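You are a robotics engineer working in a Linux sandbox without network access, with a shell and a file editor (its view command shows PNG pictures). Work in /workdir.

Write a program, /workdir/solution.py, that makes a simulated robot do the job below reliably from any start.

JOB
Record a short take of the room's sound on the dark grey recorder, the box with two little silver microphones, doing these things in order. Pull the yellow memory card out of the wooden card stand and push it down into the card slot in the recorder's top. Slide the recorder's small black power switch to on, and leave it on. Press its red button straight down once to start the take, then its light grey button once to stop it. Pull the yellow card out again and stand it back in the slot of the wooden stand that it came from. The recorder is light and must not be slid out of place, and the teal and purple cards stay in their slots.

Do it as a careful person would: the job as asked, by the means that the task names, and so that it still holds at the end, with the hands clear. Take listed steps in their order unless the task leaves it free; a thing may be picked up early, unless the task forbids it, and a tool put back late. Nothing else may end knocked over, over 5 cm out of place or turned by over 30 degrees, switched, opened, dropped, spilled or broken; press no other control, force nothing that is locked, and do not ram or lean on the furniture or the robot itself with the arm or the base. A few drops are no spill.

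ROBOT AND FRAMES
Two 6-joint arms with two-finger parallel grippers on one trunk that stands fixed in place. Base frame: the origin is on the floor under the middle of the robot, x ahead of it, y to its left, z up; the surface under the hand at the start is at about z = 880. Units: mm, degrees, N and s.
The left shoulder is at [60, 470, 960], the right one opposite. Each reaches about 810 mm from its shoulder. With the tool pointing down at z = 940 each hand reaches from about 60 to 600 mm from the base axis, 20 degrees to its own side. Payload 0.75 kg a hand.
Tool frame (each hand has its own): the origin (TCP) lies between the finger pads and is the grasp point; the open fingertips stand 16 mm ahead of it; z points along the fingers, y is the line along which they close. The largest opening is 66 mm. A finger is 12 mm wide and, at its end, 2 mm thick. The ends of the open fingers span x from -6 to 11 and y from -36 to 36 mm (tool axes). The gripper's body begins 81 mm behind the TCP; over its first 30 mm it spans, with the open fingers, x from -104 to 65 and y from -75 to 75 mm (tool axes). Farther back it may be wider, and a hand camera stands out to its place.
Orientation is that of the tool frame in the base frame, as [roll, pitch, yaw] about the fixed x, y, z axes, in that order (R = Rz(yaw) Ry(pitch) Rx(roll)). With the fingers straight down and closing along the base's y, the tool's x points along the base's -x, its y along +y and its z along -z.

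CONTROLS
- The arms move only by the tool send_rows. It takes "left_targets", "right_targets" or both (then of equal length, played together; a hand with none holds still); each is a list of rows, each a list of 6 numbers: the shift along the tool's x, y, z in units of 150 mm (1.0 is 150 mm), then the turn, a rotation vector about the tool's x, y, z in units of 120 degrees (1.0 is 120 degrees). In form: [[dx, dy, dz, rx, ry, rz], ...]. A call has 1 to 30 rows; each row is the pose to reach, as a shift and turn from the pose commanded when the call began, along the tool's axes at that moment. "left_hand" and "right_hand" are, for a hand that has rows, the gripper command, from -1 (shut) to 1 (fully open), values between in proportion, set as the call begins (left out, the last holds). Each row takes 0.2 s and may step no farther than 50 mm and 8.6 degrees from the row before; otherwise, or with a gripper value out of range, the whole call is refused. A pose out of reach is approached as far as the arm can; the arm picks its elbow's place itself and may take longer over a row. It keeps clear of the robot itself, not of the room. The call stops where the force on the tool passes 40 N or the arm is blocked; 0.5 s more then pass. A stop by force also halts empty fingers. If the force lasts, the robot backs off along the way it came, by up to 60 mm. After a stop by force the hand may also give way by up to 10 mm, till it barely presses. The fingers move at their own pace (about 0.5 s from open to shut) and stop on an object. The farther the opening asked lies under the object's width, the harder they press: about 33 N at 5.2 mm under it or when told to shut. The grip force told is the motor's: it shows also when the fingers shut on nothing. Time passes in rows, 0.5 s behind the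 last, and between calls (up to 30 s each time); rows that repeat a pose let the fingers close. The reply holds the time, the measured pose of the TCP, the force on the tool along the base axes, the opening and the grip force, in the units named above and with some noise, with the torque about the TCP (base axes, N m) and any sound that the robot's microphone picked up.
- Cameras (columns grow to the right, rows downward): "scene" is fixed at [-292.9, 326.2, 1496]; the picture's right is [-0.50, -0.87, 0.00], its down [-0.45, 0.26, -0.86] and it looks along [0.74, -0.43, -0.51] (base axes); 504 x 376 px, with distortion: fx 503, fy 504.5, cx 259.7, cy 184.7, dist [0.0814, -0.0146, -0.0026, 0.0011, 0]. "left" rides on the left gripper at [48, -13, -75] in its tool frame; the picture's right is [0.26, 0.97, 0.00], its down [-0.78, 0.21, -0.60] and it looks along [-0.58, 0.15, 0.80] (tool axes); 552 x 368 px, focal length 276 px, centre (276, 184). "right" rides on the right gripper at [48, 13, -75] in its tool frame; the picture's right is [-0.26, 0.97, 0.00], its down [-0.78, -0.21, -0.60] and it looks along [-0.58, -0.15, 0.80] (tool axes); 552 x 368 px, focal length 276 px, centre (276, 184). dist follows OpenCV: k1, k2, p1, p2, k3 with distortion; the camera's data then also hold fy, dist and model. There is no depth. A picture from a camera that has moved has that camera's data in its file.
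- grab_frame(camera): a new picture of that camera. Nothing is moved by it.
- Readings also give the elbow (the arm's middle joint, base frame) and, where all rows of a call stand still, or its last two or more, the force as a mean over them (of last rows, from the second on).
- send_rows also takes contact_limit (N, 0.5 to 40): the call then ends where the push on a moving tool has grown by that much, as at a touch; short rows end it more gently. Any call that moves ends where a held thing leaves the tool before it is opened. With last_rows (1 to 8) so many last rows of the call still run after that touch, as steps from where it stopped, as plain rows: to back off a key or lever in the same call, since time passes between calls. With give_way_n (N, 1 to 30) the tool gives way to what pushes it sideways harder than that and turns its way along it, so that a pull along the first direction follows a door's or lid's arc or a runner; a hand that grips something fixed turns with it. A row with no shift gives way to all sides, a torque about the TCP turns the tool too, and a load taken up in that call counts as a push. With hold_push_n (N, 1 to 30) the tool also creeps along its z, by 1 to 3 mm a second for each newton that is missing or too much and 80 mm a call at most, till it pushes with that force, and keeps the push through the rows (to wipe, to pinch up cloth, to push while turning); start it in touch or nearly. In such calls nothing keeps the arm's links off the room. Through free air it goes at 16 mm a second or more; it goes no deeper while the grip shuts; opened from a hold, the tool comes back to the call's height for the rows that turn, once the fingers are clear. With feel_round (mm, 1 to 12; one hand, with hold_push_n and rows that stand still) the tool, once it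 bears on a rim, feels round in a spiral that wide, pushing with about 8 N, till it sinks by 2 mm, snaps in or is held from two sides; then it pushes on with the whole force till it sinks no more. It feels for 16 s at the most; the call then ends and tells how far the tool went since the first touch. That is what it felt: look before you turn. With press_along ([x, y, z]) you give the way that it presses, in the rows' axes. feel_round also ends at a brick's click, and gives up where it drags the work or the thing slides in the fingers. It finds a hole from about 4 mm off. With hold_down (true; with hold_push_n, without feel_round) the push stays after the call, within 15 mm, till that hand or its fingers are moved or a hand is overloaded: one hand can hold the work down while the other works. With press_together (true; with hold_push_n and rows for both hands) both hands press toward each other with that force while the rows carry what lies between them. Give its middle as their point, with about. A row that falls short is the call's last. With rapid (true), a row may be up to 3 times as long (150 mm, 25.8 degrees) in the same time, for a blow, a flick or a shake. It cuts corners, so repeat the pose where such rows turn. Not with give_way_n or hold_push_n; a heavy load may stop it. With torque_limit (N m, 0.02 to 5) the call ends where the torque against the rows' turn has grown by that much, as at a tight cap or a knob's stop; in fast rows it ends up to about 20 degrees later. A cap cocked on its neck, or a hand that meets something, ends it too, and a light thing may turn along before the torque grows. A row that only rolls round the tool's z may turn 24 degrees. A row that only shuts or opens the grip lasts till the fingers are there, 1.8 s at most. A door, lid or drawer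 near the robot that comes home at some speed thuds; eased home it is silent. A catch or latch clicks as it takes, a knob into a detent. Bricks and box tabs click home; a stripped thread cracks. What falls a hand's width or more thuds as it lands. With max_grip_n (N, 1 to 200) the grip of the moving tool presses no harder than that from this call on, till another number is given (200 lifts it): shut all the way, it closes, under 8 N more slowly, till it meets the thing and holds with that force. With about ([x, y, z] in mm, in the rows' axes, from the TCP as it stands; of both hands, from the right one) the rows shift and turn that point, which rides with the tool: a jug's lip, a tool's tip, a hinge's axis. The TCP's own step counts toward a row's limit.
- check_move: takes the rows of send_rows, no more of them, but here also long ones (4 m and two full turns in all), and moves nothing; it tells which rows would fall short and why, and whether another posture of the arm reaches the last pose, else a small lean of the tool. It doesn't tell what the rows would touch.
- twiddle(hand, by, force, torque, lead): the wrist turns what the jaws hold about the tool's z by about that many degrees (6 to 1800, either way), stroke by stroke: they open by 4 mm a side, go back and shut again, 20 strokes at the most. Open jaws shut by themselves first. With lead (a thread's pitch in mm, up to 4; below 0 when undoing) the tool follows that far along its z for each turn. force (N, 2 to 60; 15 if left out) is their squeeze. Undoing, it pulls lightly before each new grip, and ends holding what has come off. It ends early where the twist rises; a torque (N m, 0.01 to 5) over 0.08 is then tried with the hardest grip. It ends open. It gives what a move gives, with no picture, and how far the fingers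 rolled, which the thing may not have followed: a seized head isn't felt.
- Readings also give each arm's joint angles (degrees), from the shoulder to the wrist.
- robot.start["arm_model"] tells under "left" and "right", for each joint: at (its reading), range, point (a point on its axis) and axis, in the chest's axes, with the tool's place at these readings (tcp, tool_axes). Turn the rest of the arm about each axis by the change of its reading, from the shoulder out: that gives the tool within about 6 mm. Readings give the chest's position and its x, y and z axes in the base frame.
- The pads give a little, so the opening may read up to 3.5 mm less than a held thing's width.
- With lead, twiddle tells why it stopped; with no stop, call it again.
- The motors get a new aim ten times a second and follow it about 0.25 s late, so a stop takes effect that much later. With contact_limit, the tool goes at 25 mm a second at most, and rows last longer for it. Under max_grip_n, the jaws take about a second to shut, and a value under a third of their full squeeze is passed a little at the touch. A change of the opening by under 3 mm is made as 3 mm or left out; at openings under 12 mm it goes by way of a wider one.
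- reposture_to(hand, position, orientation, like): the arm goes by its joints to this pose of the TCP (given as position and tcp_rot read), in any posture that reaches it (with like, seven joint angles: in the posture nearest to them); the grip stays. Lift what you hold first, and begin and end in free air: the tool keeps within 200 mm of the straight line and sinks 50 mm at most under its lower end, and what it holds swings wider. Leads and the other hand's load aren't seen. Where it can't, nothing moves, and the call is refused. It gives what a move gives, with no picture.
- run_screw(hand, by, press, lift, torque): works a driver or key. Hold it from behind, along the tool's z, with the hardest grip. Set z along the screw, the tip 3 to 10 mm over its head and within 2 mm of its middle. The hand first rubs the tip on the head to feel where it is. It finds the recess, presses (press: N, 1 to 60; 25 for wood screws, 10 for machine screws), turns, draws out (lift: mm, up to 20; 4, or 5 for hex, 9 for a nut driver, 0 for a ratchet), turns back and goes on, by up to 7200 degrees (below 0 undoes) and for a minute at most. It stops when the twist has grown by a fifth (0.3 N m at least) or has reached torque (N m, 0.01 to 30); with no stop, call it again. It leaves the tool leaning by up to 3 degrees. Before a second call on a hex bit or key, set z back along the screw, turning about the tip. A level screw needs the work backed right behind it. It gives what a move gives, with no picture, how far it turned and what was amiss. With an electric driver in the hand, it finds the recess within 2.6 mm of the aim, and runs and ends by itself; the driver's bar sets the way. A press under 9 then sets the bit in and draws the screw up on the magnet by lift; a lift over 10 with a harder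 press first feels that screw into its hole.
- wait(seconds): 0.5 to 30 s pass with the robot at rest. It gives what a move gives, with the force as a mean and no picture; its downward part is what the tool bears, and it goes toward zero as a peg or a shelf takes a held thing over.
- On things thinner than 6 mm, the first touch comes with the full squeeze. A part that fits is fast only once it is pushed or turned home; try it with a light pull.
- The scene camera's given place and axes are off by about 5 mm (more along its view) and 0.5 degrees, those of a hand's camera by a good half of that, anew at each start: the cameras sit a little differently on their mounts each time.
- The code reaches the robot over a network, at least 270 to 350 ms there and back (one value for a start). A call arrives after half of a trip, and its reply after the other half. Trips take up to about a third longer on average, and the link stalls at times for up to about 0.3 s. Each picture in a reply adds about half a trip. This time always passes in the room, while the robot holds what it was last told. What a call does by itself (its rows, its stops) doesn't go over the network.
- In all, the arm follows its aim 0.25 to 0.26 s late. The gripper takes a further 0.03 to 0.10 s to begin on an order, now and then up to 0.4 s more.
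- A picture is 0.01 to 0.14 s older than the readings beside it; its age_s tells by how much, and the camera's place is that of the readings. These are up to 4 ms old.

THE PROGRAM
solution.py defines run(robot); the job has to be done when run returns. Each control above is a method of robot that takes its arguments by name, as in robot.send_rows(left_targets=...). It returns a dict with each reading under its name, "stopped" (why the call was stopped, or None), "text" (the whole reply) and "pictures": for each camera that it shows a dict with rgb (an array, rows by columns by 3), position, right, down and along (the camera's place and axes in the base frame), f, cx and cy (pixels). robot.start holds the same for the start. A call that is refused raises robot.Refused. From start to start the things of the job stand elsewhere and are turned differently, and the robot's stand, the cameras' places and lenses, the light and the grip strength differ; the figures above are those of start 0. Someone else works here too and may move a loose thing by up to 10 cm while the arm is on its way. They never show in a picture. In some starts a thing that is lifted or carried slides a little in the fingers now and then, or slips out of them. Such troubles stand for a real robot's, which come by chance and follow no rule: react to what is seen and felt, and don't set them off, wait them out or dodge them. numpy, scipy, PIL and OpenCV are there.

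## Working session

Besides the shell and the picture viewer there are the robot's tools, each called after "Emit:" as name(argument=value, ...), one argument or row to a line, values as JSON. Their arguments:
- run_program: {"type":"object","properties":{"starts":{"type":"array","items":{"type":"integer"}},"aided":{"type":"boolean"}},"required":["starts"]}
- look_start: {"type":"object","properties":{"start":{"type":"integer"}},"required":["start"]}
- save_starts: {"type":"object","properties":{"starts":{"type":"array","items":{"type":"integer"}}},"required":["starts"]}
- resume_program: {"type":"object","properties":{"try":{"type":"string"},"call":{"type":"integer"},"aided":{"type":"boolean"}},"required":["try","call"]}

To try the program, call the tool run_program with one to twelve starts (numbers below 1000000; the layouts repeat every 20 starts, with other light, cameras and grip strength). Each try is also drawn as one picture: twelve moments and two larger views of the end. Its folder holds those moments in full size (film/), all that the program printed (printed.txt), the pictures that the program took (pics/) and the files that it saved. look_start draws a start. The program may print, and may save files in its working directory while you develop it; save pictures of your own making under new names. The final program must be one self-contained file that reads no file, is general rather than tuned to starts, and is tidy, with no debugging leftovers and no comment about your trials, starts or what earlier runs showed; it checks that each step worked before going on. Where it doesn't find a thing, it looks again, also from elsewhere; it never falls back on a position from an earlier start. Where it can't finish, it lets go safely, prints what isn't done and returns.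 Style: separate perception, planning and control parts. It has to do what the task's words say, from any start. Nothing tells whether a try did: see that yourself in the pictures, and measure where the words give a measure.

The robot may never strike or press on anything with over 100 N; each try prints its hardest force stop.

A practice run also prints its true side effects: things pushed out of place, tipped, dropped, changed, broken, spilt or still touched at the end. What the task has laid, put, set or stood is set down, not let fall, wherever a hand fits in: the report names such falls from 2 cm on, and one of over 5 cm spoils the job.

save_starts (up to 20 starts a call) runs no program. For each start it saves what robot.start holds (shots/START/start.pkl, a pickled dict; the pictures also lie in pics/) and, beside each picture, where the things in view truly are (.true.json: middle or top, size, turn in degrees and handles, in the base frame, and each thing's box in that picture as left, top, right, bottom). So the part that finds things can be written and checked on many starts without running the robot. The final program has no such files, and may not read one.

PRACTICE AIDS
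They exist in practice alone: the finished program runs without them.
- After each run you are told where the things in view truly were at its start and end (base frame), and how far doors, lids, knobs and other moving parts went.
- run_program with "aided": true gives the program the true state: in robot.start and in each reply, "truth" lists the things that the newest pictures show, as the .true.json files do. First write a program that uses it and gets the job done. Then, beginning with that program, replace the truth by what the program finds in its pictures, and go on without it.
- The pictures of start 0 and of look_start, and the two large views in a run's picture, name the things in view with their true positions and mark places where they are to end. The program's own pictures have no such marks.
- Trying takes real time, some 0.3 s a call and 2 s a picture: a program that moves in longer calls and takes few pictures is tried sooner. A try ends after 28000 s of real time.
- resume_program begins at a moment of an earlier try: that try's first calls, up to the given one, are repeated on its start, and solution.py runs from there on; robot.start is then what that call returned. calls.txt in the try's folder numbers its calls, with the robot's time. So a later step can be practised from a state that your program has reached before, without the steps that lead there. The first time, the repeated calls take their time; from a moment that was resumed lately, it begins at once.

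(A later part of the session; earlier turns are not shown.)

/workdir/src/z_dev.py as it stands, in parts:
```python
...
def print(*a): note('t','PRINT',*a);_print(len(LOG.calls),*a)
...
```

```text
truly, at the start (base frame, mm): memory card middle [359.0, 45.0, 902.0], turned -90.0 degrees; recorder's card slot top [404.0, 125.0, 906.0], turned -90.0 degrees; recorder power switch middle [345.0, 120.0, 923.0], slid to 0.0 (shut 0.0, open 12.0); recorder's red button middle [351.0, 235.0, 920.0], slid to -0.0 (shut 0.0, open 2.0); recorder's grey button middle [351.0, 190.0, 920.0], slid to -0.0 (shut 0.0, open 2.0); card stand's left slot top [359.0, 45.0, 886.0], turned -90.0 degrees; effects channel fader middle [367.0, -539.0, 939.0], slid to -0.0 (shut 0.0, open 56.0); aux channel fader middle [365.0, -508.0, 939.0], slid to -0.0 (shut 0.0, open 56.0); main fader middle [369.0, -600.0, 939.0], slid to -0.0 (shut 0.0, open 56.0); computer channel fader middle [364.0, -477.0, 939.0], slid to -0.0 (shut 0.0, open 56.0); keys channel fader middle [363.0, -446.0, 939.0], slid to -0.0 (shut 0.0, open 56.0); guitar channel fader middle [361.0, -415.0, 939.0], slid to -0.0 (shut 0.0, open 56.0); effects pan knob middle [460.0, -535.0, 951.0], turned to 135.0 degrees (shut 0.0, open 270.0); aux pan knob middle [458.0, -504.0, 951.0], turned to 135.0 degrees (shut 0.0, open 270.0); computer pan knob middle [457.0, -473.0, 951.0], turned to 135.0 degrees (shut 0.0, open 270.0); microphone channel fader middle [360.0, -384.0, 939.0], slid to -0.0 (shut 0.0, open 56.0)
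truly, at the end (base frame, mm): memory card middle [359.0, 44.0, 902.0], turned -88.0 degrees; recorder's card slot top [408.0, 125.0, 906.0], turned -89.0 degrees; recorder power switch middle [361.0, 119.0, 923.0], slid to 11.6 (shut 0.0, open 12.0); recorder's red button middle [353.0, 234.0, 920.0], slid to -0.0 (shut 0.0, open 2.0); recorder's grey button middle [354.0, 189.0, 920.0], slid to -0.0 (shut 0.0, open 2.0); card stand's left slot top [359.0, 45.0, 886.0], turned -90.0 degrees; effects channel fader middle [367.0, -539.0, 939.0], slid to -0.0 (shut 0.0, open 56.0); aux channel fader middle [365.0, -508.0, 939.0], slid to -0.0 (shut 0.0, open 56.0); main fader middle [369.0, -600.0, 939.0], slid to -0.0 (shut 0.0, open 56.0); computer channel fader middle [364.0, -477.0, 939.0], slid to -0.0 (shut 0.0, open 56.0); keys channel fader middle [363.0, -446.0, 939.0], slid to -0.0 (shut 0.0, open 56.0); guitar channel fader middle [361.0, -415.0, 939.0], slid to -0.0 (shut 0.0, open 56.0); effects pan knob middle [460.0, -535.0, 951.0], turned to 135.0 degrees (shut 0.0, open 270.0); aux pan knob middle [458.0, -504.0, 951.0], turned to 135.0 degrees (shut 0.0, open 270.0); computer pan knob middle [457.0, -473.0, 951.0], turned to 135.0 degrees (shut 0.0, open 270.0); microphone channel fader middle [360.0, -384.0, 939.0], slid to -0.0 (shut 0.0, open 56.0)
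truly, parts that move: recorder power switch slides from 0 (shut) to 12 (open) mm: 0 at the start, 0 to 12 on the way, 11.6 at the end; recorder's red button slides from 0 (shut) to 2 (open) mm: -0 at the start, -0 to 2 on the way, -0 at the end; recorder's grey button slides from 0 (shut) to 2 (open) mm: -0 at the start, -0 to 2 on the way, -0 at the end; effects channel fader slides from 0 (shut) to 56 (open) mm: -0 at the start, -0 to -0 on the way, -0 at the end; aux channel fader slides from 0 (shut) to 56 (open) mm: -0 at the start, -0 to -0 on the way, -0 at the end; main fader slides from 0 (shut) to 56 (open) mm: -0 at the start, -0 to -0 on the way, -0 at the end; computer channel fader slides from 0 (shut) to 56 (open) mm: -0 at the start, -0 to -0 on the way, -0 at the end; keys channel fader slides from 0 (shut) to 56 (open) mm: -0 at the start, -0 to -0 on the way, -0 at the end
Trying again: the switch hasn't gone all the way to on.
The take is recorded and the yellow card is back in the stand.

start 4006: the program ran to its end; ended at 286 s after 234 calls; force stops 0; side effects: none; picture: runs/046_start4006/film.png
truly, at the start (base frame, mm): memory card middle [370.0, 111.0, 902.0], turned -90.0 degrees; recorder's card slot top [415.0, 191.0, 906.0], turned -90.0 degrees; recorder power switch middle [356.0, 186.0, 923.0], slid to 0.0 (shut 0.0, open 12.0); recorder's red button middle [362.0, 301.0, 920.0], slid to -0.0 (shut 0.0, open 2.0); recorder's grey button middle [362.0, 256.0, 920.0], slid to -0.0 (shut 0.0, open 2.0); card stand's left slot top [370.0, 111.0, 886.0], turned -90.0 degrees; lid middle [430.0, -744.0, 1058.0], turned -68.0 degrees; effects pan knob middle [410.0, -535.0, 951.0], turned to 135.0 degrees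 (shut 0.0, open 270.0); phones knob middle [466.0, -596.0, 960.0], turned to 60.0 degrees (shut 0.0, open 270.0); effects send knob middle [440.0, -534.0, 957.0], turned to 135.0 degrees (shut 0.0, open 270.0); effects bass knob middle [471.0, -532.0, 961.0], turned to 135.0 degrees (shut 0.0, open 270.0); aux pan knob middle [408.0, -504.0, 951.0], turned to 135.0 degrees (shut 0.0, open 270.0); main fader middle [319.0, -600.0, 939.0], slid to -0.0 (shut 0.0, open 56.0); aux send knob middle [439.0, -503.0, 957.0], turned to 135.0 degrees (shut 0.0, open 270.0); effects channel fader middle [317.0, -539.0, 939.0], slid to -0.0 (shut 0.0, open 56.0); mixer power switch middle [506.0, -598.0, 964.0], slid to -0.0 (shut 0.0, open 12.0)
truly, at the end (base frame, mm): memory card middle [368.0, 110.0, 902.0], turned -87.0 degrees; recorder's card slot top [415.0, 191.0, 906.0], turned -90.0 degrees; recorder power switch middle [368.0, 186.0, 923.0], slid to 12.0 (shut 0.0, open 12.0); recorder's red button middle [362.0, 301.0, 920.0], slid to -0.0 (shut 0.0, open 2.0); recorder's grey button middle [362.0, 256.0, 920.0], slid to -0.0 (shut 0.0, open 2.0); card stand's left slot top [368.0, 111.0, 886.0], turned -89.0 degrees; lid middle [430.0, -744.0, 1058.0], turned -68.0 degrees; effects pan knob middle [410.0, -535.0, 951.0], turned to 135.0 degrees (shut 0.0, open 270.0); phones knob middle [466.0, -596.0, 960.0], turned to 60.0 degrees (shut 0.0, open 270.0); effects send knob middle [440.0, -534.0, 957.0], turned to 135.0 degrees (shut 0.0, open 270.0); effects bass knob middle [471.0, -532.0, 961.0], turned to 135.0 degrees (shut 0.0, open 270.0); aux pan knob middle [408.0, -504.0, 951.0], turned to 135.0 degrees (shut 0.0, open 270.0); main fader middle [319.0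, -600.0, 939.0], slid to -0.0 (shut 0.0, open 56.0); aux send knob middle [439.0, -503.0, 957.0], turned to 135.0 degrees (shut 0.0, open 270.0); effects channel fader middle [317.0, -539.0, 939.0], slid to -0.0 (shut 0.0, open 56.0); mixer power switch middle [506.0, -598.0, 964.0], slid to -0.0 (shut 0.0, open 12.0)
truly, parts that move: recorder power switch slides from 0 (shut) to 12 (open) mm: 0 at the start, 0 to 12 on the way, 12 at the end; recorder's red button slides from 0 (shut) to 2 (open) mm: -0 at the start, -0 to 2 on the way, -0 at the end; recorder's grey button slides from 0 (shut) to 2 (open) mm: -0 at the start, -0 to 2 on the way, -0 at the end; effects pan knob turns from 0 (shut) to 270 (open) degrees: 135 at the start, 135 to 135 on the way, 135 at the end; phones knob turns from 0 (shut) to 270 (open) degrees: 60 at the start, 60 to 60 on the way, 60 at the end; effects send knob turns from 0 (shut) to 270 (open) degrees: 135 at the start, 135 to 135 on the way, 135 at the end; effects bass knob turns from 0 (shut) to 270 (open) degrees: 135 at the start, 135 to 135 on the way, 135 at the end; aux pan knob turns from 0 (shut) to 270 (open) degrees: 135 at the start, 135 to 135 on the way, 135 at the end
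The take is recorded and the yellow card is back in the stand.

start 4007: the program ran to its end; ended at 375 s after 301 calls; force stops 0; side effects: none; picture: runs/046_start4007/film.png
truly, at the start (base frame, mm): recorder's card slot top [588.0, 125.0, 906.0], turned -90.0 degrees; recorder power switch middle [529.0, 120.0, 923.0], slid to 0.0 (shut 0.0, open 12.0); recorder's red button middle [535.0, 235.0, 920.0], slid to -0.0 (shut 0.0, open 2.0); recorder's grey button middle [535.0, 190.0, 920.0], slid to -0.0 (shut 0.0, open 2.0); card stand's left slot top [543.0, 45.0, 886.0], turned -90.0 degrees; effects channel fader middle [367.0, -539.0, 939.0], slid to -0.0 (shut 0.0, open 56.0); aux channel fader middle [365.0, -508.0, 939.0], slid to -0.0 (shut 0.0, open 56.0); main fader middle [369.0, -600.0, 939.0], slid to -0.0 (shut 0.0, open 56.0); computer channel fader middle [364.0, -477.0, 939.0], slid to -0.0 (shut 0.0, open 56.0); keys channel fader middle [363.0, -446.0, 939.0], slid to -0.0 (shut 0.0, open 56.0); guitar channel fader middle [361.0, -415.0, 939.0], slid to -0.0 (shut 0.0, open 56.0); effects pan knob middle [460.0, -535.0, 951.0], turned to 135.0 degrees (shut 0.0, open 270.0); aux pan knob middle [458.0, -504.0, 951.0], turned to 135.0 degrees (shut 0.0, open 270.0); computer pan knob middle [457.0, -473.0, 951.0], turned to 135.0 degrees (shut 0.0, open 270.0); microphone channel fader middle [360.0, -384.0, 939.0], slid to -0.0 (shut 0.0, open 56.0); effects send knob middle [490.0, -534.0, 957.0], turned to 135.0 degrees (shut 0.0, open 270.0)
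truly, at the end (base frame, mm): memory card middle [543.0, 45.0, 902.0], turned -88.0 degrees; recorder's card slot top [593.0, 125.0, 906.0], turned -88.0 degrees; recorder power switch middle [545.0, 119.0, 923.0], slid to 11.4 (shut 0.0, open 12.0); recorder's red button middle [537.0, 234.0, 920.0], slid to -0.0 (shut 0.0, open 2.0); recorder's grey button middle [538.0, 189.0, 920.0], slid to -0.0 (shut 0.0, open 2.0); card stand's left slot top [543.0, 45.0, 886.0], turned -90.0 degrees; effects channel fader middle [367.0, -539.0, 939.0], slid to -0.0 (shut 0.0, open 56.0); aux channel fader middle [365.0, -508.0, 939.0], slid to -0.0 (shut 0.0, open 56.0); main fader middle [369.0, -600.0, 939.0], slid to -0.0 (shut 0.0, open 56.0); computer channel fader middle [364.0, -477.0, 939.0], slid to -0.0 (shut 0.0, open 56.0); keys channel fader middle [363.0, -446.0, 939.0], slid to -0.0 (shut 0.0, open 56.0); guitar channel fader middle [361.0, -415.0, 939.0], slid to -0.0 (shut 0.0, open 56.0); effects pan knob middle [460.0, -535.0, 951.0], turned to 135.0 degrees (shut 0.0, open 270.0); aux pan knob middle [458.0, -504.0, 951.0], turned to 135.0 degrees (shut 0.0, open 270.0); computer pan knob middle [457.0, -473.0, 951.0], turned to 135.0 degrees (shut 0.0, open 270.0); microphone channel fader middle [360.0, -384.0, 939.0], slid to -0.0 (shut 0.0, open 56.0)
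truly, parts that move: recorder power switch slides from 0 (shut) to 12 (open) mm: 0 at the start, 0 to 12 on the way, 11.4 at the end; recorder's red button slides from 0 (shut) to 2 (open) mm: -0 at the start, -0 to 2 on the way, -0 at the end; recorder's grey button slides from 0 (shut) to 2 (open) mm: -0 at the start, -0 to 2 on the way, -0 at the end; effects channel fader slides from 0 (shut) to 56 (open) mm: -0 at the start, -0 to -0 on the way, -0 at the end; aux channel fader slides from 0 (shut) to 56 (open) mm: -0 at the start, -0 to -0 on the way, -0 at the end; main fader slides from 0 (shut) to 56 (open) mm: -0 at the start, -0 to -0 on the way, -0 at the end; computer channel fader slides from 0 (shut) to 56 (open) mm: -0 at the start, -0 to -0 on the way, -0 at the end; keys channel fader slides from 0 (shut) to 56 (open) mm: -0 at the start, -0 to -0 on the way, -0 at the end
Trying again: the card doesn't slip into the recorder's slot.
Trying again: the switch hasn't gone all the way to on.
Trying again: the switch hasn't gone all the way to on.
The take is recorded and the yellow card is back in the stand.

start 4008: the program ran to its end; ended at 289 s after 230 calls; force stops 0; side effects: none; picture: runs/046_start4008/film.png
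truly, at the start (base frame, mm): memory card middle [436.0, 45.0, 902.0], turned -90.0 degrees; recorder's card slot top [481.0, 125.0, 906.0], turned -90.0 degrees; recorder power switch middle [422.0, 120.0, 923.0], slid to 0.0 (shut 0.0, open 12.0); recorder's red button middle [428.0, 235.0, 920.0], slid to -0.0 (shut 0.0, open 2.0); recorder's grey button middle [428.0, 190.0, 920.0], slid to -0.0 (shut 0.0, open 2.0); card stand's left slot top [436.0, 45.0, 886.0], turned -90.0 degrees; lid middle [430.0, -744.0, 1058.0], turned -68.0 degrees; effects pan knob middle [410.0, -535.0, 951.0], turned to 135.0 degrees (shut 0.0, open 270.0); effects send knob middle [440.0, -534.0, 957.0], turned to 135.0 degrees (shut 0.0, open 270.0); phones knob middle [466.0, -596.0, 960.0], turned to 60.0 degrees (shut 0.0, open 270.0); effects bass knob middle [471.0, -532.0, 961.0], turned to 135.0 degrees (shut 0.0, open 270.0); aux pan knob middle [408.0, -504.0, 951.0], turned to 135.0 degrees (shut 0.0, open 270.0); aux send knob middle [439.0, -503.0, 957.0], turned to 135.0 degrees (shut 0.0, open 270.0); guitar lead middle [570.0, -459.0, 1152.0]; aux bass knob middle [469.0, -501.0, 961.0], turned to 135.0 degrees (shut 0.0, open 270.0); phantom power switch middle [504.0, -566.0, 964.0], slid to -0.0 (shut 0.0, open 12.0)
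truly, at the end (base frame, mm): memory card middle [436.0, 44.0, 902.0], turned -87.0 degrees; recorder's card slot top [483.0, 124.0, 906.0], turned -89.0 degrees; recorder power switch middle [436.0, 119.0, 923.0], slid to 12.0 (shut 0.0, open 12.0); recorder's red button middle [429.0, 234.0, 920.0], slid to -0.0 (shut 0.0, open 2.0); recorder's grey button middle [430.0, 189.0, 920.0], slid to -0.0 (shut 0.0, open 2.0); card stand's left slot top [436.0, 45.0, 886.0], turned -90.0 degrees; lid middle [430.0, -744.0, 1058.0], turned -68.0 degrees; effects pan knob middle [410.0, -535.0, 951.0], turned to 135.0 degrees (shut 0.0, open 270.0); effects send knob middle [440.0, -534.0, 957.0], turned to 135.0 degrees (shut 0.0, open 270.0); phones knob middle [466.0, -596.0, 960.0], turned to 60.0 degrees (shut 0.0, open 270.0); effects bass knob middle [471.0, -532.0, 961.0], turned to 135.0 degrees (shut 0.0, open 270.0); aux pan knob middle [408.0, -504.0, 951.0], turned to 135.0 degrees (shut 0.0, open 270.0); aux send knob middle [439.0, -503.0, 957.0], turned to 135.0 degrees (shut 0.0, open 270.0); guitar lead middle [570.0, -459.0, 1152.0]; aux bass knob middle [469.0, -501.0, 961.0], turned to 135.0 degrees (shut 0.0, open 270.0); phantom power switch middle [504.0, -566.0, 964.0], slid to -0.0 (shut 0.0, open 12.0)
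truly, parts that move: recorder power switch slides from 0 (shut) to 12 (open) mm: 0 at the start, 0 to 12 on the way, 12 at the end; recorder's red button slides from 0 (shut) to 2 (open) mm: -0 at the start, -0 to 2 on the way, -0 at the end; recorder's grey button slides from 0 (shut) to 2 (open) mm: -0 at the start, -0 to 2 on the way, -0 at the end; effects pan knob turns from 0 (shut) to 270 (open) degrees: 135 at the start, 135 to 135 on the way, 135 at the end; effects send knob turns from 0 (shut) to 270 (open) degrees: 135 at the start, 135 to 135 on the way, 135 at the end; phones knob turns from 0 (shut) to 270 (open) degrees: 60 at the start, 60 to 60 on the way, 60 at the end; effects bass knob turns from 0 (shut) to 270 (open) degrees: 135 at the start, 135 to 135 on the way, 135 at the end; aux pan knob turns from 0 (shut) to 270 (open) degrees: 135 at the start, 135 to 135 on the way, 135 at the end
The take is recorded and the yellow card is back in the stand.

start 4009: the program ran to its end; ended at 273 s after 214 calls; force stops 0; side effects: none; picture: runs/046_start4009/film.png
truly, at the start (base frame, mm): memory card middle [370.0, 115.0, 902.0], turned -90.0 degrees; recorder's card slot top [415.0, 195.0, 906.0], turned -90.0 degrees; recorder power switch middle [356.0, 190.0, 923.0], slid to 0.0 (shut 0.0, open 12.0); recorder's red button middle [362.0, 305.0, 920.0], slid to -0.0 (shut 0.0, open 2.0); recorder's grey button middle [362.0, 260.0, 920.0], slid to -0.0 (shut 0.0, open 2.0); card stand's left slot top [370.0, 115.0, 886.0], turned -90.0 degrees; lid middle [430.0, -744.0, 1058.0], turned -68.0 degrees; effects pan knob middle [410.0, -535.0, 951.0], turned to 135.0 degrees (shut 0.0, open 270.0); phones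 knob middle [466.0, -596.0, 960.0], turned to 60.0 degrees (shut 0.0, open 270.0); effects send knob middle [440.0, -534.0, 957.0], turned to 135.0 degrees (shut 0.0, open 270.0); effects bass knob middle [471.0, -532.0, 961.0], turned to 135.0 degrees (shut 0.0, open 270.0); aux pan knob middle [408.0, -504.0, 951.0], turned to 135.0 degrees (shut 0.0, open 270.0); aux send knob middle [439.0, -503.0, 957.0], turned to 135.0 degrees (shut 0.0, open 270.0); guitar lead middle [570.0, -459.0, 1152.0]; phantom power switch middle [504.0, -566.0, 964.0], slid to -0.0 (shut 0.0, open 12.0); mixer power switch middle [506.0, -598.0, 964.0], slid to -0.0 (shut 0.0, open 12.0)
truly, at the end (base frame, mm): memory card middle [370.0, 114.0, 902.0], turned -90.0 degrees; recorder's card slot top [416.0, 195.0, 906.0], turned -90.0 degrees; recorder power switch middle [369.0, 190.0, 923.0], slid to 11.9 (shut 0.0, open 12.0); recorder's red button middle [363.0, 305.0, 920.0], slid to -0.0 (shut 0.0, open 2.0); recorder's grey button middle [363.0, 260.0, 920.0], slid to -0.0 (shut 0.0, open 2.0); card stand's left slot top [370.0, 114.0, 886.0], turned -90.0 degrees; lid middle [430.0, -744.0, 1058.0], turned -68.0 degrees; effects pan knob middle [410.0, -535.0, 951.0], turned to 135.0 degrees (shut 0.0, open 270.0); phones knob middle [466.0, -596.0, 960.0], turned to 60.0 degrees (shut 0.0, open 270.0); effects send knob middle [440.0, -534.0, 957.0], turned to 135.0 degrees (shut 0.0, open 270.0); effects bass knob middle [471.0, -532.0, 961.0], turned to 135.0 degrees (shut 0.0, open 270.0); aux pan knob middle [408.0, -504.0, 951.0], turned to 135.0 degrees (shut 0.0, open 270.0); aux send knob middle [439.0, -503.0, 957.0], turned to 135.0 degrees (shut 0.0, open 270.0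); guitar lead middle [570.0, -459.0, 1152.0]; phantom power switch middle [504.0, -566.0, 964.0], slid to -0.0 (shut 0.0, open 12.0); mixer power switch middle [506.0, -598.0, 964.0], slid to -0.0 (shut 0.0, open 12.0)
truly, parts that move: recorder power switch slides from 0 (shut) to 12 (open) mm: 0 at the start, 0 to 11.9 on the way, 11.9 at the end; recorder's red button slides from 0 (shut) to 2 (open) mm: -0 at the start, -0 to 2 on the way, -0 at the end; recorder's grey button slides from 0 (shut) to 2 (open) mm: -0 at the start, -0 to 2 on the way, -0 at the end; effects pan knob turns from 0 (shut) to 270 (open) degrees: 135 at the start, 135 to 135 on the way, 135 at the end; phones knob turns from 0 (shut) to 270 (open) degrees: 60 at the start, 60 to 60 on the way, 60 at the end; effects send knob turns from 0 (shut) to 270 (open) degrees: 135 at the start, 135 to 135 on the way, 135 at the end; effects bass knob turns from 0 (shut) to 270 (open) degrees: 135 at the start, 135 to 135 on the way, 135 at the end; aux pan knob turns from 0 (shut) to 270 (open) degrees: 135 at the start, 135 to 135 on the way, 135 at the end
The take is recorded and the yellow card is back in the stand.

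start 4010: the program ran to its end; ended at 277 s after 234 calls; force stops 0; side effects: none; picture: runs/046_start4010/film.png
truly, at the start (base frame, mm): memory card middle [320.0, 110.0, 902.0], turned -90.0 degrees; recorder's card slot top [365.0, 190.0, 906.0], turned -90.0 degrees; recorder power switch middle [306.0, 185.0, 923.0], slid to 0.0 (shut 0.0, open 12.0); recorder's red button middle [312.0, 300.0, 920.0], slid to -0.0 (shut 0.0, open 2.0); recorder's grey button middle [312.0, 255.0, 920.0], slid to -0.0 (shut 0.0, open 2.0); card stand's left slot top [320.0, 110.0, 886.0], turned -90.0 degrees; lid middle [380.0, -744.0, 1058.0], turned -68.0 degrees; guitar lead middle [520.0, -459.0, 1152.0]; phones knob middle [416.0, -596.0, 960.0], turned to 60.0 degrees (shut 0.0, open 270.0); effects send knob middle [390.0, -534.0, 957.0], turned to 135.0 degrees (shut 0.0, open 270.0); headphones middle [390.0, 520.0, 917.0], turned -70.0 degrees; effects bass knob middle [421.0, -532.0, 961.0], turned to 135.0 degrees (shut 0.0, open 270.0); mixer power switch middle [456.0, -598.0, 964.0], slid to -0.0 (shut 0.0, open 12.0); phantom power switch middle [454.0, -566.0, 964.0], slid to -0.0 (shut 0.0, open 12.0); effects pan knob middle [360.0, -535.0, 951.0], turned to 135.0 degrees (shut 0.0, open 270.0); effects treble knob middle [452.0, -531.0, 966.0], turned to 135.0 degrees (shut 0.0, open 270.0)
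truly, at the end (base frame, mm): memory card middle [319.0, 110.0, 902.0], turned -88.0 degrees; recorder's card slot top [367.0, 190.0, 906.0], turned -89.0 degrees; recorder power switch middle [320.0, 184.0, 923.0], slid to 11.8 (shut 0.0, open 12.0); recorder's red button middle [313.0, 299.0, 920.0], slid to -0.0 (shut 0.0, open 2.0); recorder's grey button middle [314.0, 254.0, 920.0], slid to -0.0 (shut 0.0, open 2.0); card stand's left slot top [318.0, 110.0, 886.0], turned -89.0 degrees; lid middle [380.0, -744.0, 1058.0], turned -68.0 degrees; guitar lead middle [520.0, -459.0, 1152.0]; phones knob middle [416.0, -596.0, 960.0], turned to 60.0 degrees (shut 0.0, open 270.0); headphones middle [390.0, 520.0, 917.0], turned -70.0 degrees; effects send knob middle [390.0, -534.0, 957.0], turned to 135.0 degrees (shut 0.0, open 270.0); effects bass knob middle [421.0, -532.0, 961.0], turned to 135.0 degrees (shut 0.0, open 270.0); mixer power switch middle [456.0, -598.0, 964.0], slid to -0.0 (shut 0.0, open 12.0); phantom power switch middle [454.0, -566.0, 964.0], slid to -0.0 (shut 0.0, open 12.0); effects pan knob middle [360.0, -535.0, 951.0], turned to 135.0 degrees (shut 0.0, open 270.0); effects treble knob middle [452.0, -531.0, 966.0], turned to 135.0 degrees (shut 0.0, open 270.0)
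truly, parts that move: recorder power switch slides from 0 (shut) to 12 (open) mm: 0 at the start, 0 to 12 on the way, 11.8 at the end; recorder's red button slides from 0 (shut) to 2 (open) mm: -0 at the start, -0 to 2 on the way, -0 at the end; recorder's grey button slides from 0 (shut) to 2 (open) mm: -0 at the start, -0 to 2 on the way, -0 at the end; phones knob turns from 0 (shut) to 270 (open) degrees: 60 at the start, 60 to 60 on the way, 60 at the end; effects send knob turns from 0 (shut) to 270 (open) degrees: 135 at the start, 135 to 135 on the way, 135 at the end; effects bass knob turns from 0 (shut) to 270 (open) degrees: 135 at the start, 135 to 135 on the way, 135 at the end; mixer power switch slides from 0 (shut) to 12 (open) mm: -0 at the start, -0 to -0 on the way, -0 at the end; phantom power switch slides from 0 (shut) to 12 (open) mm: -0 at the start, -0 to -0 on the way, -0 at the end
The take is recorded and the yellow card is back in the stand.

start 4012: the program ran to its end; ended at 417 s after 367 calls; force stops 0; side effects: none; picture: runs/046_start4012/film.png
truly, at the start (base frame, mm): memory card middle [452.0, 45.0, 902.0], turned -90.0 degrees; recorder's card slot top [497.0, 125.0, 906.0], turned -90.0 degrees; recorder power switch middle [438.0, 120.0, 923.0], slid to 0.0 (shut 0.0, open 12.0); recorder's red button middle [444.0, 235.0, 920.0], slid to -0.0 (shut 0.0, open 2.0); recorder's grey button middle [444.0, 190.0, 920.0], slid to -0.0 (shut 0.0, open 2.0); card stand's left slot top [452.0, 45.0, 886.0], turned -90.0 degrees; effects channel fader middle [367.0, -539.0, 939.0], slid to -0.0 (shut 0.0, open 56.0); aux channel fader middle [365.0, -508.0, 939.0], slid to -0.0 (shut 0.0, open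 56.0); main fader middle [369.0, -600.0, 939.0], slid to -0.0 (shut 0.0, open 56.0); computer channel fader middle [364.0, -477.0, 939.0], slid to -0.0 (shut 0.0, open 56.0); keys channel fader middle [363.0, -446.0, 939.0], slid to -0.0 (shut 0.0, open 56.0); guitar channel fader middle [361.0, -415.0, 939.0], slid to -0.0 (shut 0.0, open 56.0); effects pan knob middle [460.0, -535.0, 951.0], turned to 135.0 degrees (shut 0.0, open 270.0); aux pan knob middle [458.0, -504.0, 951.0], turned to 135.0 degrees (shut 0.0, open 270.0); computer pan knob middle [457.0, -473.0, 951.0], turned to 135.0 degrees (shut 0.0, open 270.0); microphone channel fader middle [360.0, -384.0, 939.0], slid to -0.0 (shut 0.0, open 56.0)
truly, at the end (base frame, mm): memory card middle [453.0, 45.0, 902.0], turned -87.0 degrees; recorder's card slot top [496.0, 126.0, 906.0], turned -90.0 degrees; recorder power switch middle [449.0, 121.0, 923.0], slid to 12.0 (shut 0.0, open 12.0); recorder's red button middle [443.0, 236.0, 920.0], slid to -0.0 (shut 0.0, open 2.0); recorder's grey button middle [443.0, 191.0, 920.0], slid to -0.0 (shut 0.0, open 2.0); card stand's left slot top [453.0, 46.0, 886.0], turned -90.0 degrees; effects channel fader middle [367.0, -539.0, 939.0], slid to -0.0 (shut 0.0, open 56.0); aux channel fader middle [365.0, -508.0, 939.0], slid to -0.0 (shut 0.0, open 56.0); main fader middle [369.0, -600.0, 939.0], slid to -0.0 (shut 0.0, open 56.0); computer channel fader middle [364.0, -477.0, 939.0], slid to -0.0 (shut 0.0, open 56.0); keys channel fader middle [363.0, -446.0, 939.0], slid to -0.0 (shut 0.0, open 56.0); guitar channel fader middle [361.0, -415.0, 939.0], slid to -0.0 (shut 0.0, open 56.0); effects pan knob middle [460.0, -535.0, 951.0], turned to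 135.0 degrees (shut 0.0, open 270.0); aux pan knob middle [458.0, -504.0, 951.0], turned to 135.0 degrees (shut 0.0, open 270.0); computer pan knob middle [457.0, -473.0, 951.0], turned to 135.0 degrees (shut 0.0, open 270.0); microphone channel fader middle [360.0, -384.0, 939.0], slid to -0.0 (shut 0.0, open 56.0)
truly, parts that move: recorder power switch slides from 0 (shut) to 12 (open) mm: 0 at the start, 0 to 12 on the way, 12 at the end; recorder's red button slides from 0 (shut) to 2 (open) mm: -0 at the start, -0 to 2 on the way, -0 at the end; recorder's grey button slides from 0 (shut) to 2 (open) mm: -0 at the start, -0 to 2 on the way, -0 at the end; effects channel fader slides from 0 (shut) to 56 (open) mm: -0 at the start, -0 to -0 on the way, -0 at the end; aux channel fader slides from 0 (shut) to 56 (open) mm: -0 at the start, -0 to -0 on the way, -0 at the end; main fader slides from 0 (shut) to 56 (open) mm: -0 at the start, -0 to -0 on the way, -0 at the end; computer channel fader slides from 0 (shut) to 56 (open) mm: -0 at the start, -0 to -0 on the way, -0 at the end; keys channel fader slides from 0 (shut) to 56 (open) mm: -0 at the start, -0 to -0 on the way, -0 at the end
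Trying again: the fingers didn't get round the card.
Trying again: the card doesn't slip into the card stand's slot.
The take is recorded and the yellow card is back in the stand.

start 4013: the program ran to its end; ended at 309 s after 257 calls; force stops 1, the hardest at 46 N; side effects: none; picture: runs/046_start4013/film.png
truly, at the start (base frame, mm): memory card middle [462.0, 45.0, 902.0], turned -90.0 degrees; recorder's card slot top [507.0, 125.0, 906.0], turned -90.0 degrees; recorder power switch middle [448.0, 120.0, 923.0], slid to 0.0 (shut 0.0, open 12.0); recorder's red button middle [454.0, 235.0, 920.0], slid to -0.0 (shut 0.0, open 2.0); recorder's grey button middle [454.0, 190.0, 920.0], slid to -0.0 (shut 0.0, open 2.0); card stand's left slot top [462.0, 45.0, 886.0], turned -90.0 degrees; lid middle [380.0, -744.0, 1058.0], turned -68.0 degrees; guitar lead middle [520.0, -459.0, 1152.0]; phones knob middle [416.0, -596.0, 960.0], turned to 60.0 degrees (shut 0.0, open 270.0); effects send knob middle [390.0, -534.0, 957.0], turned to 135.0 degrees (shut 0.0, open 270.0); effects bass knob middle [421.0, -532.0, 961.0], turned to 135.0 degrees (shut 0.0, open 270.0); phantom power switch middle [454.0, -566.0, 964.0], slid to -0.0 (shut 0.0, open 12.0); mixer power switch middle [456.0, -598.0, 964.0], slid to -0.0 (shut 0.0, open 12.0); effects treble knob middle [452.0, -531.0, 966.0], turned to 135.0 degrees (shut 0.0, open 270.0); effects pan knob middle [360.0, -535.0, 951.0], turned to 135.0 degrees (shut 0.0, open 270.0); aux send knob middle [389.0, -503.0, 957.0], turned to 135.0 degrees (shut 0.0, open 270.0)
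truly, at the end (base frame, mm): memory card middle [462.0, 43.0, 902.0], turned -88.0 degrees; recorder's card slot top [509.0, 125.0, 906.0], turned -89.0 degrees; recorder power switch middle [462.0, 119.0, 923.0], slid to 12.0 (shut 0.0, open 12.0); recorder's red button middle [455.0, 234.0, 920.0], slid to -0.0 (shut 0.0, open 2.0); recorder's grey button middle [456.0, 189.0, 920.0], slid to -0.0 (shut 0.0, open 2.0); card stand's left slot top [462.0, 44.0, 886.0], turned -90.0 degrees; lid middle [380.0, -744.0, 1058.0], turned -68.0 degrees; guitar lead middle [520.0, -459.0, 1152.0]; phones knob middle [416.0, -596.0, 960.0], turned to 60.0 degrees (shut 0.0, open 270.0); effects send knob middle [390.0, -534.0, 957.0], turned to 135.0 degrees (shut 0.0, open 270.0); effects bass knob middle [421.0, -532.0, 961.0], turned to 135.0 degrees (shut 0.0, open 270.0); phantom power switch middle [454.0, -566.0, 964.0], slid to -0.0 (shut 0.0, open 12.0); mixer power switch middle [456.0, -598.0, 964.0], slid to -0.0 (shut 0.0, open 12.0); effects treble knob middle [452.0, -531.0, 966.0], turned to 135.0 degrees (shut 0.0, open 270.0); effects pan knob middle [360.0, -535.0, 951.0], turned to 135.0 degrees (shut 0.0, open 270.0); aux send knob middle [389.0, -503.0, 957.0], turned to 135.0 degrees (shut 0.0, open 270.0)
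truly, parts that move: recorder power switch slides from 0 (shut) to 12 (open) mm: 0 at the start, 0 to 12 on the way, 12 at the end; recorder's red button slides from 0 (shut) to 2 (open) mm: -0 at the start, -0 to 2 on the way, -0 at the end; recorder's grey button slides from 0 (shut) to 2 (open) mm: -0 at the start, -0 to 2 on the way, -0 at the end; phones knob turns from 0 (shut) to 270 (open) degrees: 60 at the start, 60 to 60 on the way, 60 at the end; effects send knob turns from 0 (shut) to 270 (open) degrees: 135 at the start, 135 to 135 on the way, 135 at the end; effects bass knob turns from 0 (shut) to 270 (open) degrees: 135 at the start, 135 to 135 on the way, 135 at the end; phantom power switch slides from 0 (shut) to 12 (open) mm: -0 at the start, -0 to -0 on the way, -0 at the end; mixer power switch slides from 0 (shut) to 12 (open) mm: -0 at the start, -0 to -0 on the way, -0 at the end
The take is recorded and the yellow card is back in the stand.

start 4017: the program ran to its end; ended at 306 s after 246 calls; force stops 0; side effects: none; picture: runs/046_start4017/film.png
truly, at the start (base frame, mm): memory card middle [526.0, 45.0, 902.0], turned -90.0 degrees; recorder's card slot top [571.0, 125.0, 906.0], turned -90.0 degrees; recorder's red button middle [518.0, 235.0, 920.0], slid to -0.0 (shut 0.0, open 2.0); recorder's grey button middle [518.0, 190.0, 920.0], slid to -0.0 (shut 0.0, open 2.0); card stand's left slot top [526.0, 45.0, 886.0], turned -90.0 degrees; lid middle [430.0, -744.0, 1058.0], turned -68.0 degrees; effects pan knob middle [410.0, -535.0, 951.0], turned to 135.0 degrees (shut 0.0, open 270.0); phones knob middle [466.0, -596.0, 960.0], turned to 60.0 degrees (shut 0.0, open 270.0); effects send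 knob middle [440.0, -534.0, 957.0], turned to 135.0 degrees (shut 0.0, open 270.0); effects bass knob middle [471.0, -532.0, 961.0], turned to 135.0 degrees (shut 0.0, open 270.0); aux pan knob middle [408.0, -504.0, 951.0], turned to 135.0 degrees (shut 0.0, open 270.0); aux send knob middle [439.0, -503.0, 957.0], turned to 135.0 degrees (shut 0.0, open 270.0); mixer power switch middle [506.0, -598.0, 964.0], slid to -0.0 (shut 0.0, open 12.0); phantom power switch middle [504.0, -566.0, 964.0], slid to -0.0 (shut 0.0, open 12.0); guitar lead middle [570.0, -459.0, 1152.0]; effects treble knob middle [502.0, -531.0, 966.0], turned to 135.0 degrees (shut 0.0, open 270.0)
truly, at the end (base frame, mm): memory card middle [526.0, 45.0, 902.0], turned -89.0 degrees; recorder's card slot top [571.0, 125.0, 906.0], turned -90.0 degrees; recorder power switch middle [524.0, 120.0, 923.0], slid to 11.9 (shut 0.0, open 12.0); recorder's red button middle [518.0, 235.0, 920.0], slid to -0.0 (shut 0.0, open 2.0); recorder's grey button middle [518.0, 190.0, 920.0], slid to -0.0 (shut 0.0, open 2.0); card stand's left slot top [526.0, 45.0, 886.0], turned -90.0 degrees; lid middle [430.0, -744.0, 1058.0], turned -68.0 degrees; effects pan knob middle [410.0, -535.0, 951.0], turned to 135.0 degrees (shut 0.0, open 270.0); phones knob middle [466.0, -596.0, 960.0], turned to 60.0 degrees (shut 0.0, open 270.0); effects send knob middle [440.0, -534.0, 957.0], turned to 135.0 degrees (shut 0.0, open 270.0); effects bass knob middle [471.0, -532.0, 961.0], turned to 135.0 degrees (shut 0.0, open 270.0); aux pan knob middle [408.0, -504.0, 951.0], turned to 135.0 degrees (shut 0.0, open 270.0); aux send knob middle [439.0, -503.0, 957.0], turned to 135.0 degrees (shut 0.0, open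 270.0); mixer power switch middle [506.0, -598.0, 964.0], slid to -0.0 (shut 0.0, open 12.0); phantom power switch middle [504.0, -566.0, 964.0], slid to -0.0 (shut 0.0, open 12.0); guitar lead middle [570.0, -459.0, 1152.0]
truly, parts that move: recorder's red button slides from 0 (shut) to 2 (open) mm: -0 at the start, -0 to 2 on the way, -0 at the end; recorder's grey button slides from 0 (shut) to 2 (open) mm: -0 at the start, -0 to 2 on the way, -0 at the end; effects pan knob turns from 0 (shut) to 270 (open) degrees: 135 at the start, 135 to 135 on the way, 135 at the end; phones knob turns from 0 (shut) to 270 (open) degrees: 60 at the start, 60 to 60 on the way, 60 at the end; effects send knob turns from 0 (shut) to 270 (open) degrees: 135 at the start, 135 to 135 on the way, 135 at the end; effects bass knob turns from 0 (shut) to 270 (open) degrees: 135 at the start, 135 to 135 on the way, 135 at the end; aux pan knob turns from 0 (shut) to 270 (open) degrees: 135 at the start, 135 to 135 on the way, 135 at the end; aux send knob turns from 0 (shut) to 270 (open) degrees: 135 at the start, 135 to 135 on the way, 135 at the end
The take is recorded and the yellow card is back in the stand.
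```

```bash
cd /workdir && python tools/verify.py 046 && grep -n -i "stop" runs/046_start4013/calls.txt | cut -c1-400 | head; cat tools/calls.py | head -30
```

```text
# calls.py RUN lo-hi
exec(open('tools/dv.py').read())
s,c,n=loadrun(sys.argv[1])
for rng in sys.argv[2:]:
  lo,hi=map(int,rng.split('-'))
  for i in range(lo,hi+1):
    nm,k,r=c[i-1][:3]
    if nm!='send_rows': print(i,nm);continue
    T={t['name']:t for t in r.get('truth',[])}
    def g(n,key): return T[n].get(key) if n in T else None
    st=[round(T[n].get('value',T[n].get('slid',np.nan)),1) if n in T else None for n in ('recorder power switch',"recorder's red button","recorder's grey button")]
    print(i,r['clock'],len(k['left_targets']),'tip',apply(tool_reading(r),FINGERTIP),'open',r['left_opening'],r['left_gripper_force'],'F',r['left_wrist_force'],r.get('heard'),st)
```

View /workdir/pics/a.png

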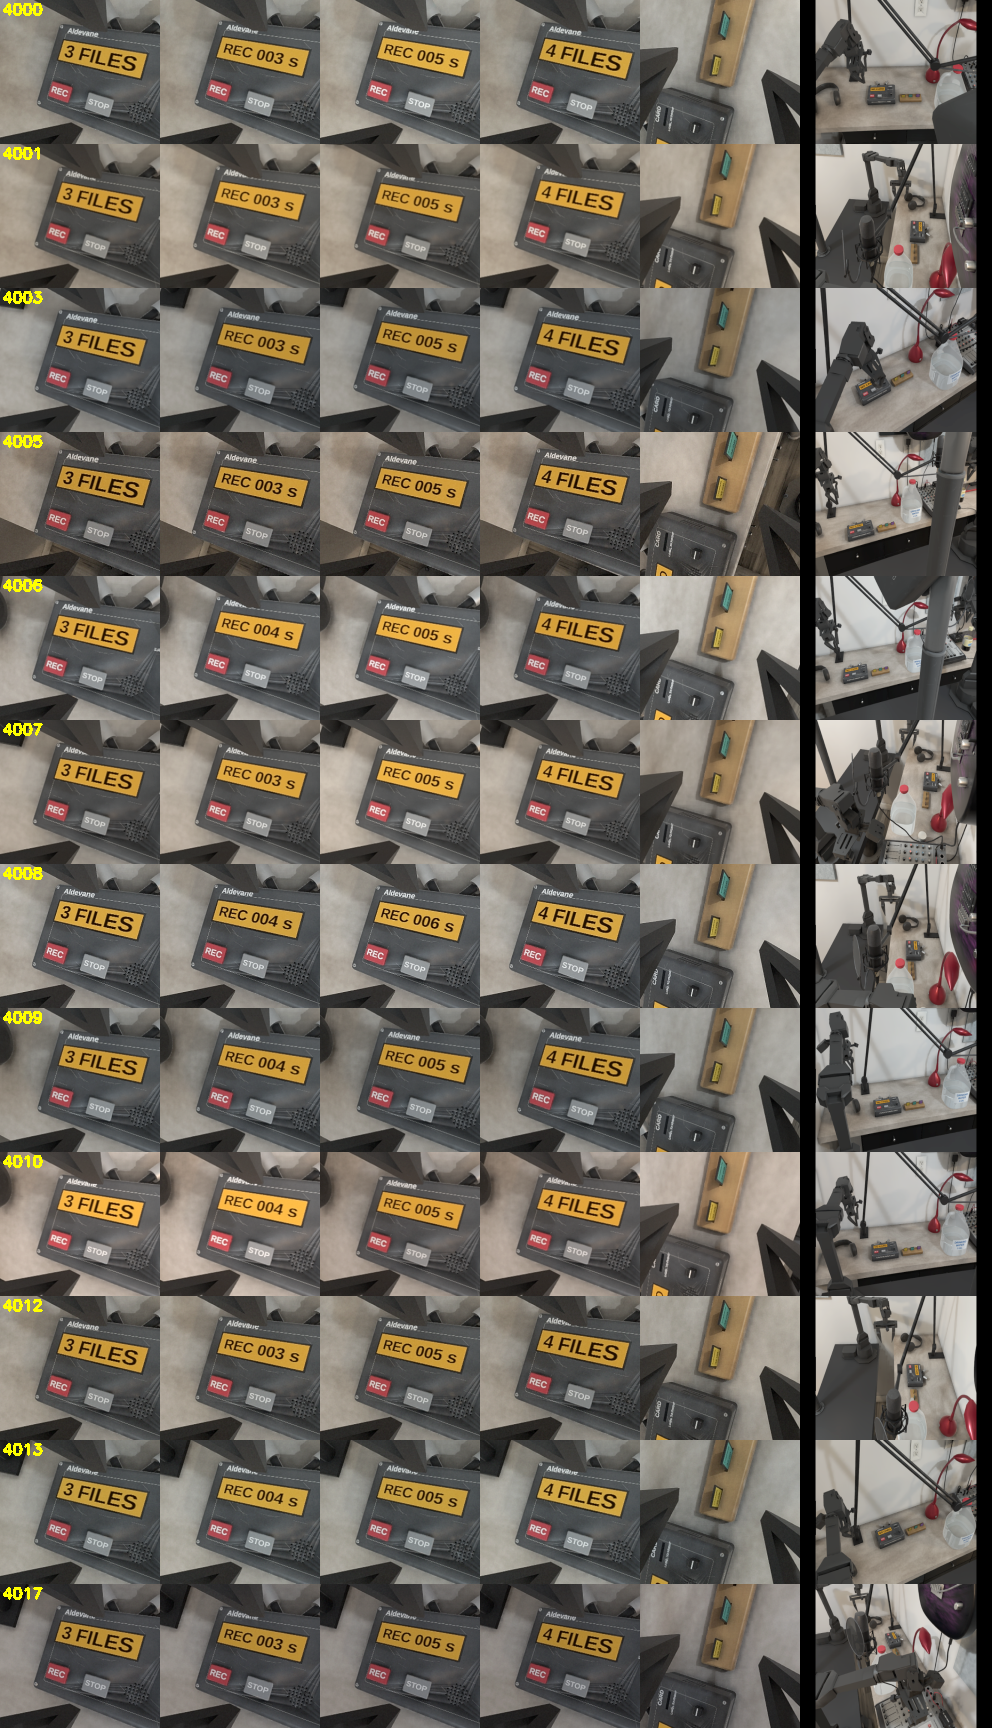

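```bash
cd /workdir && ls runs/046_start4013; head -5 runs/046_start4013/calls.txt | cut -c1-300; cat runs/046_start4013/printed.txt; awk '{print}' runs/046_start4013/calls.txt | cut -c1-160 | sed -n 1,260p | awk 'NR%1==0' | cut -c1-90 | paste - - - | column -t -s$'\t' | cut -c1-200 | head -100
```

```text
calls.txt
film
film.png
pics
printed.txt
solution.py
1 0.4 s grab_frame
2 0.9 s grab_frame
3 6.2 s send_rows
4 6.5 s grab_frame
5 7.0 s grab_frame
The take is recorded and the yellow card is back in the stand.bash: column: command not found
```

```bash
cd /workdir && python - <<'E'
L=[l.split() for l in open('runs/046_start4013/calls.txt')]
t=0;out=[]
for l in L:
    out.append(f"{l[0]}{'g' if l[3]=='grab_frame' else ''}:{float(l[1])-t:.1f}"+(' '+' '.join(l[4:]) if len(l)>4 else ''));t=float(l[1])
print(' '.join(out))
E
cat src/z_dev.py; cat tools/dv.py
```

```text
1g:0.4 2g:0.5 3:5.3 4g:0.3 5g:0.5 6:5.9 7g:0.3 8g:0.5 9:2.0 10g:0.4 11g:0.5 12:3.4 13g:0.4 14g:0.5 15:2.7 16g:0.3 17g:0.5 18:2.4 19g:0.3 20g:0.5 21:5.8 22g:0.4 23:1.6 24g:0.3 25:3.2 26g:0.3 27:1.5 28g:0.4 29:2.3 30g:0.4 31:1.7 32g:0.3 33:1.3 34:1.0 35:1.1 36:1.1 37:1.0 38:1.1 39:1.0 40:1.1 41:1.0 42:1.1 43:1.0 44:1.0 45g:0.4 46:1.2 47:1.0 48:1.1 49:1.0 50:1.1 51:1.0 52:1.1 53:1.8 54:2.3 55:2.0 56:2.7 57:1.7 58g:0.3 59:2.7 60g:0.3 61:1.7 62g:0.3 63:1.8 64g:0.4 65:1.2 66:1.0 67:1.1 68:1.0 69:1.1 70:1.0 71:1.1 72:1.0 73:1.1 74g:0.4 75:1.3 76:1.0 77:1.1 78:1.0 79:1.1 80:1.1 81:1.0 82:1.1 83:1.0 84:1.0 85:1.1 86:1.0 87:1.1 88:1.0 89:1.1 90:1.1 91:1.0 92:1.1 93:1.1 94:1.0 95:1.1 96:1.6 97:2.3 98:2.3 99g:0.3 100:2.5 101g:0.3 102:2.3 103g:0.3 104:1.2 105:1.1 106:1.0 107:1.1 108:1.0 109:1.1 110:1.0 111:1.1 112:1.0 113:1.1 114:1.0 115:1.0 116:1.1 117:1.0 118:3.0 119:1.8 120:1.9 121:2.4 122:1.6 123:2.4 124g:0.3 125:2.1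 126g:0.4 127:1.8 128:1.7 129g:0.4 130:1.2 131:1.1 132:1.1 133:1.0 134:1.0 135:1.1 136:1.0 137:1.7 138:1.4 139:1.6 140g:0.4 141:1.5 142g:0.3 143:1.7 144:1.7 145g:0.3 146:1.3 147:1.0 148:1.1 149:1.0 150:1.1 151:1.0 152:1.7 153:1.3 154:1.5 155g:0.3 156:2.2 157g:0.3 158:1.7 159g:0.3 160:1.3 161:1.0 162:1.1 163:1.0 164:1.0 165:1.1 166:1.0 167:1.0 168:1.1 169:1.0 170:1.1 171:1.0 172:1.1 173:1.0 174:1.1 175:1.0 176:1.1 177g:0.3 178:1.2 179:1.1 180:1.0 181:1.1 182:1.1 183:1.0 184:1.1 185:1.0 186:1.2 187:1.0 188:1.2 189:1.0 190:1.1 191:1.8 192:2.3 193:2.2 194:2.5 195g:0.3 196:1.9 197g:0.4 198:1.6 199g:0.4 200:1.8 201g:0.3 202:1.2 203:1.1 204:1.0 205:1.1 206:1.1 207:1.0 208:1.1 209:1.0 210:1.0 211g:0.4 212:1.2 213:1.0 214:1.1 215:1.0 216:1.5 217g:0.3 218:1.8 219g:0.4 220:1.3 221:1.0 222:1.1 223:1.0 224:1.1 225:1.0 226:1.1 227:1.0 228:1.1 229:1.0 230g:0.3 231:1.3 232:1.0 233:1.1 234:1.0 235:1.0 236:1.1 237:1.1 238:1.0 239:1.1 240:1.0 241:1.1 242:1.0 243:1.1 244:1.0 245:1.0 246:1.0 247:1.1 248:1.0 249:1.1 250:1.1 251:1.0 252:1.1 253:1.4 254:2.3 255:2.1 256g:0.4 257:5.1


# ---- dev
import pickle as _pk
class _Log:
    def __init__(s,r): s._r=r; s.start=r.start; s.calls=[]; s.notes=[]
    def __getattr__(s,n):
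        f=getattr(s._r,n)
        def g(**k):
            r=f(**k); s.calls.append((n,k,{a:b for a,b in r.items() if a not in('pictures',)},{c:{a:b for a,b in p.items()} for c,p in r.get('pictures',{}).items()})); return r
        return g
_run=run
def note(*a): LOG.notes.append((len(LOG.calls),)+a)
def _wrap(cls,name,after):
    f=getattr(cls,name)
    def g(s,*a,**k):
        r=f(s,*a,**k);after(s,r,*a,**k);return r
    setattr(cls,name,g)
def _r(x,n=1): return np.round(x,n).tolist() if x is not None else None
_wrap(Tracker,'refine',lambda s,r,th,P,*a,**k:(note('look',s.state.copy(),s.mount.copy(),P.reading.copy(),HAND.arm.opening,th is STAND,r,s.empty_slot[STAND],None if HAND.card is None else HAND.card.pose.copy()),note('t','refine',th.name[:4],('glance' if k or a==(False,) else 'main'),r,Q[0],_r(s.state))))
_wrap(Tracker,'spot',lambda s,r,th,*a:note('t','spot',th.name[:4],_r(r[0],2),_r(r[1])))
_wrap(Tracker,'calibrate',lambda s,r,d:note('t','calib',_r(s.mount_quality,2),_r(s.mount[:3,3])))
_wrap(Hand,'lower',lambda s,r,th,p,*a,**k:note('t','lower',_r(r[0]-[p[0],p[1],0]),_r(r[1])))
_wrap(HeldCard,'measure',lambda s,r,*a:note('t','card',r,_r(s.foot),_r(s.lean)))
_wrap(Arm,'move',lambda s,r,t,*a,**k:note('t','move',_r(s.reading[:3,3]-t[:3,3]),_r(s.offset),_r(s.joints[2])))
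Q=[0];_agreement=agreement
def agreement(fit,edges):
    a=_agreement(fit,edges);Q[0]=(int(fit.fitting.sum()),int(fit.seen.sum()),round(float(a),2));return a
def _wf(name):
    f=globals()[name]
    def g(*a):
        r=f(*a);note('t',name,_r(r,2));return r
    globals()[name]=g
for _n in ('yellow_share','switch_travel','likeness'): _wf(_n)
def _set(s,r,*a): globals()['HAND']=s
_wrap(Hand,'__init__',_set)
_print=print
def print(*a): note('t','PRINT',*a);_print(len(LOG.calls),*a)
def run(robot):
    global LOG
    L=LOG=_Log(robot); L.Refused=robot.Refused
    np.set_printoptions(precision=1,suppress=True,linewidth=170)
    try: _run(L)
    finally: _pk.dump((robot.start,L.calls,L.notes),open('log.pkl','wb'))
import sys,pickle,glob,time
sys.path.insert(0,'tools')
exec(''.join(open(f).read() for f in sorted(glob.glob('src/[a-y]_*.py'))))
np.set_printoptions(precision=2,suppress=True,linewidth=170)
def loadrun(run): return pickle.load(open(glob.glob('runs/'+run+'*')[0]+'/log.pkl','rb'))
def gam(a,g=.7): return (255*(np.clip(a,0,255)/255.)**g).astype(np.uint8)
def lookat(run,call):
    s,calls,notes=run
    n=[n for n in notes if n[0]==call and n[1]=='look'][-1]
    K=Tracker(s);K.state=n[2].copy();K.mount=n[3];K.mount_quality=1;K.last_reading=n[4];K.empty_slot={STAND:next((a for a in STAND_SLOTS if n[8] is not None and (a==n[8]).all()),None),RECORDER:None if n[8] is not None and n[9] is None else RECORDER_SLOT};P=K.take(calls[call-1][3]['left'],n[4],n[5])
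    if n[9] is not None: P.hide(K.mount,apply(n[9],card_corners()))
    return K,P,(STAND if n[6] else RECORDER)
def fitpic(run,call,box=(0,0,552,368),sc=1):
    K,P,th=lookat(run,call);v=K.view(th,P);E=recorder_edges(K.empty_slot[th]) if th is RECORDER else stand_edges(v[:3,3],K.empty_slot[th])
    P.rgb=P.rgb*(.75+.25*P.clear[...,None]);im=overlay(P,[(v,E)],box,sc);cv2.putText(im,str(call),(4,16),0,.55,(0,255,255),2);return im
def overlay(P,items,box=(0,0,552,368),sc=2,g=.7,reach=3):
    im=cv2.resize(gam(P.rgb[box[1]:box[3],box[0]:box[2]],g),None,fx=sc,fy=sc,interpolation=cv2.INTER_CUBIC)
    for pose,E in items:
        S=EdgeSearch(P,pose,E,reach);px,ok=S.peaks();e=((px-S.pixels)*S.normal).sum(1)
        for p,o,d,v in zip(S.pixels,ok,e,S.visible):
            if v: cv2.circle(im,tuple(np.round((p+.5-box[:2])*sc-.5).astype(int)),1,(0,255,0) if o and abs(d)<.8 else (0,200,255) if o else (255,0,0),-1)
    return im
def save(ims,cols):
    ims=list(ims);h=max(i.shape[0] for i in ims);w=max(i.shape[1] for i in ims);ims=[np.pad(i,((0,h-i.shape[0]),(0,w-i.shape[1]),(0,0))) for i in ims]
    while len(ims)%cols: ims.append(ims[0]*0)
    cv2.imwrite('pics/a.png',np.vstack([np.hstack(ims[i:i+cols]) for i in range(0,len(ims),cols)])[:,:,::-1])
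```

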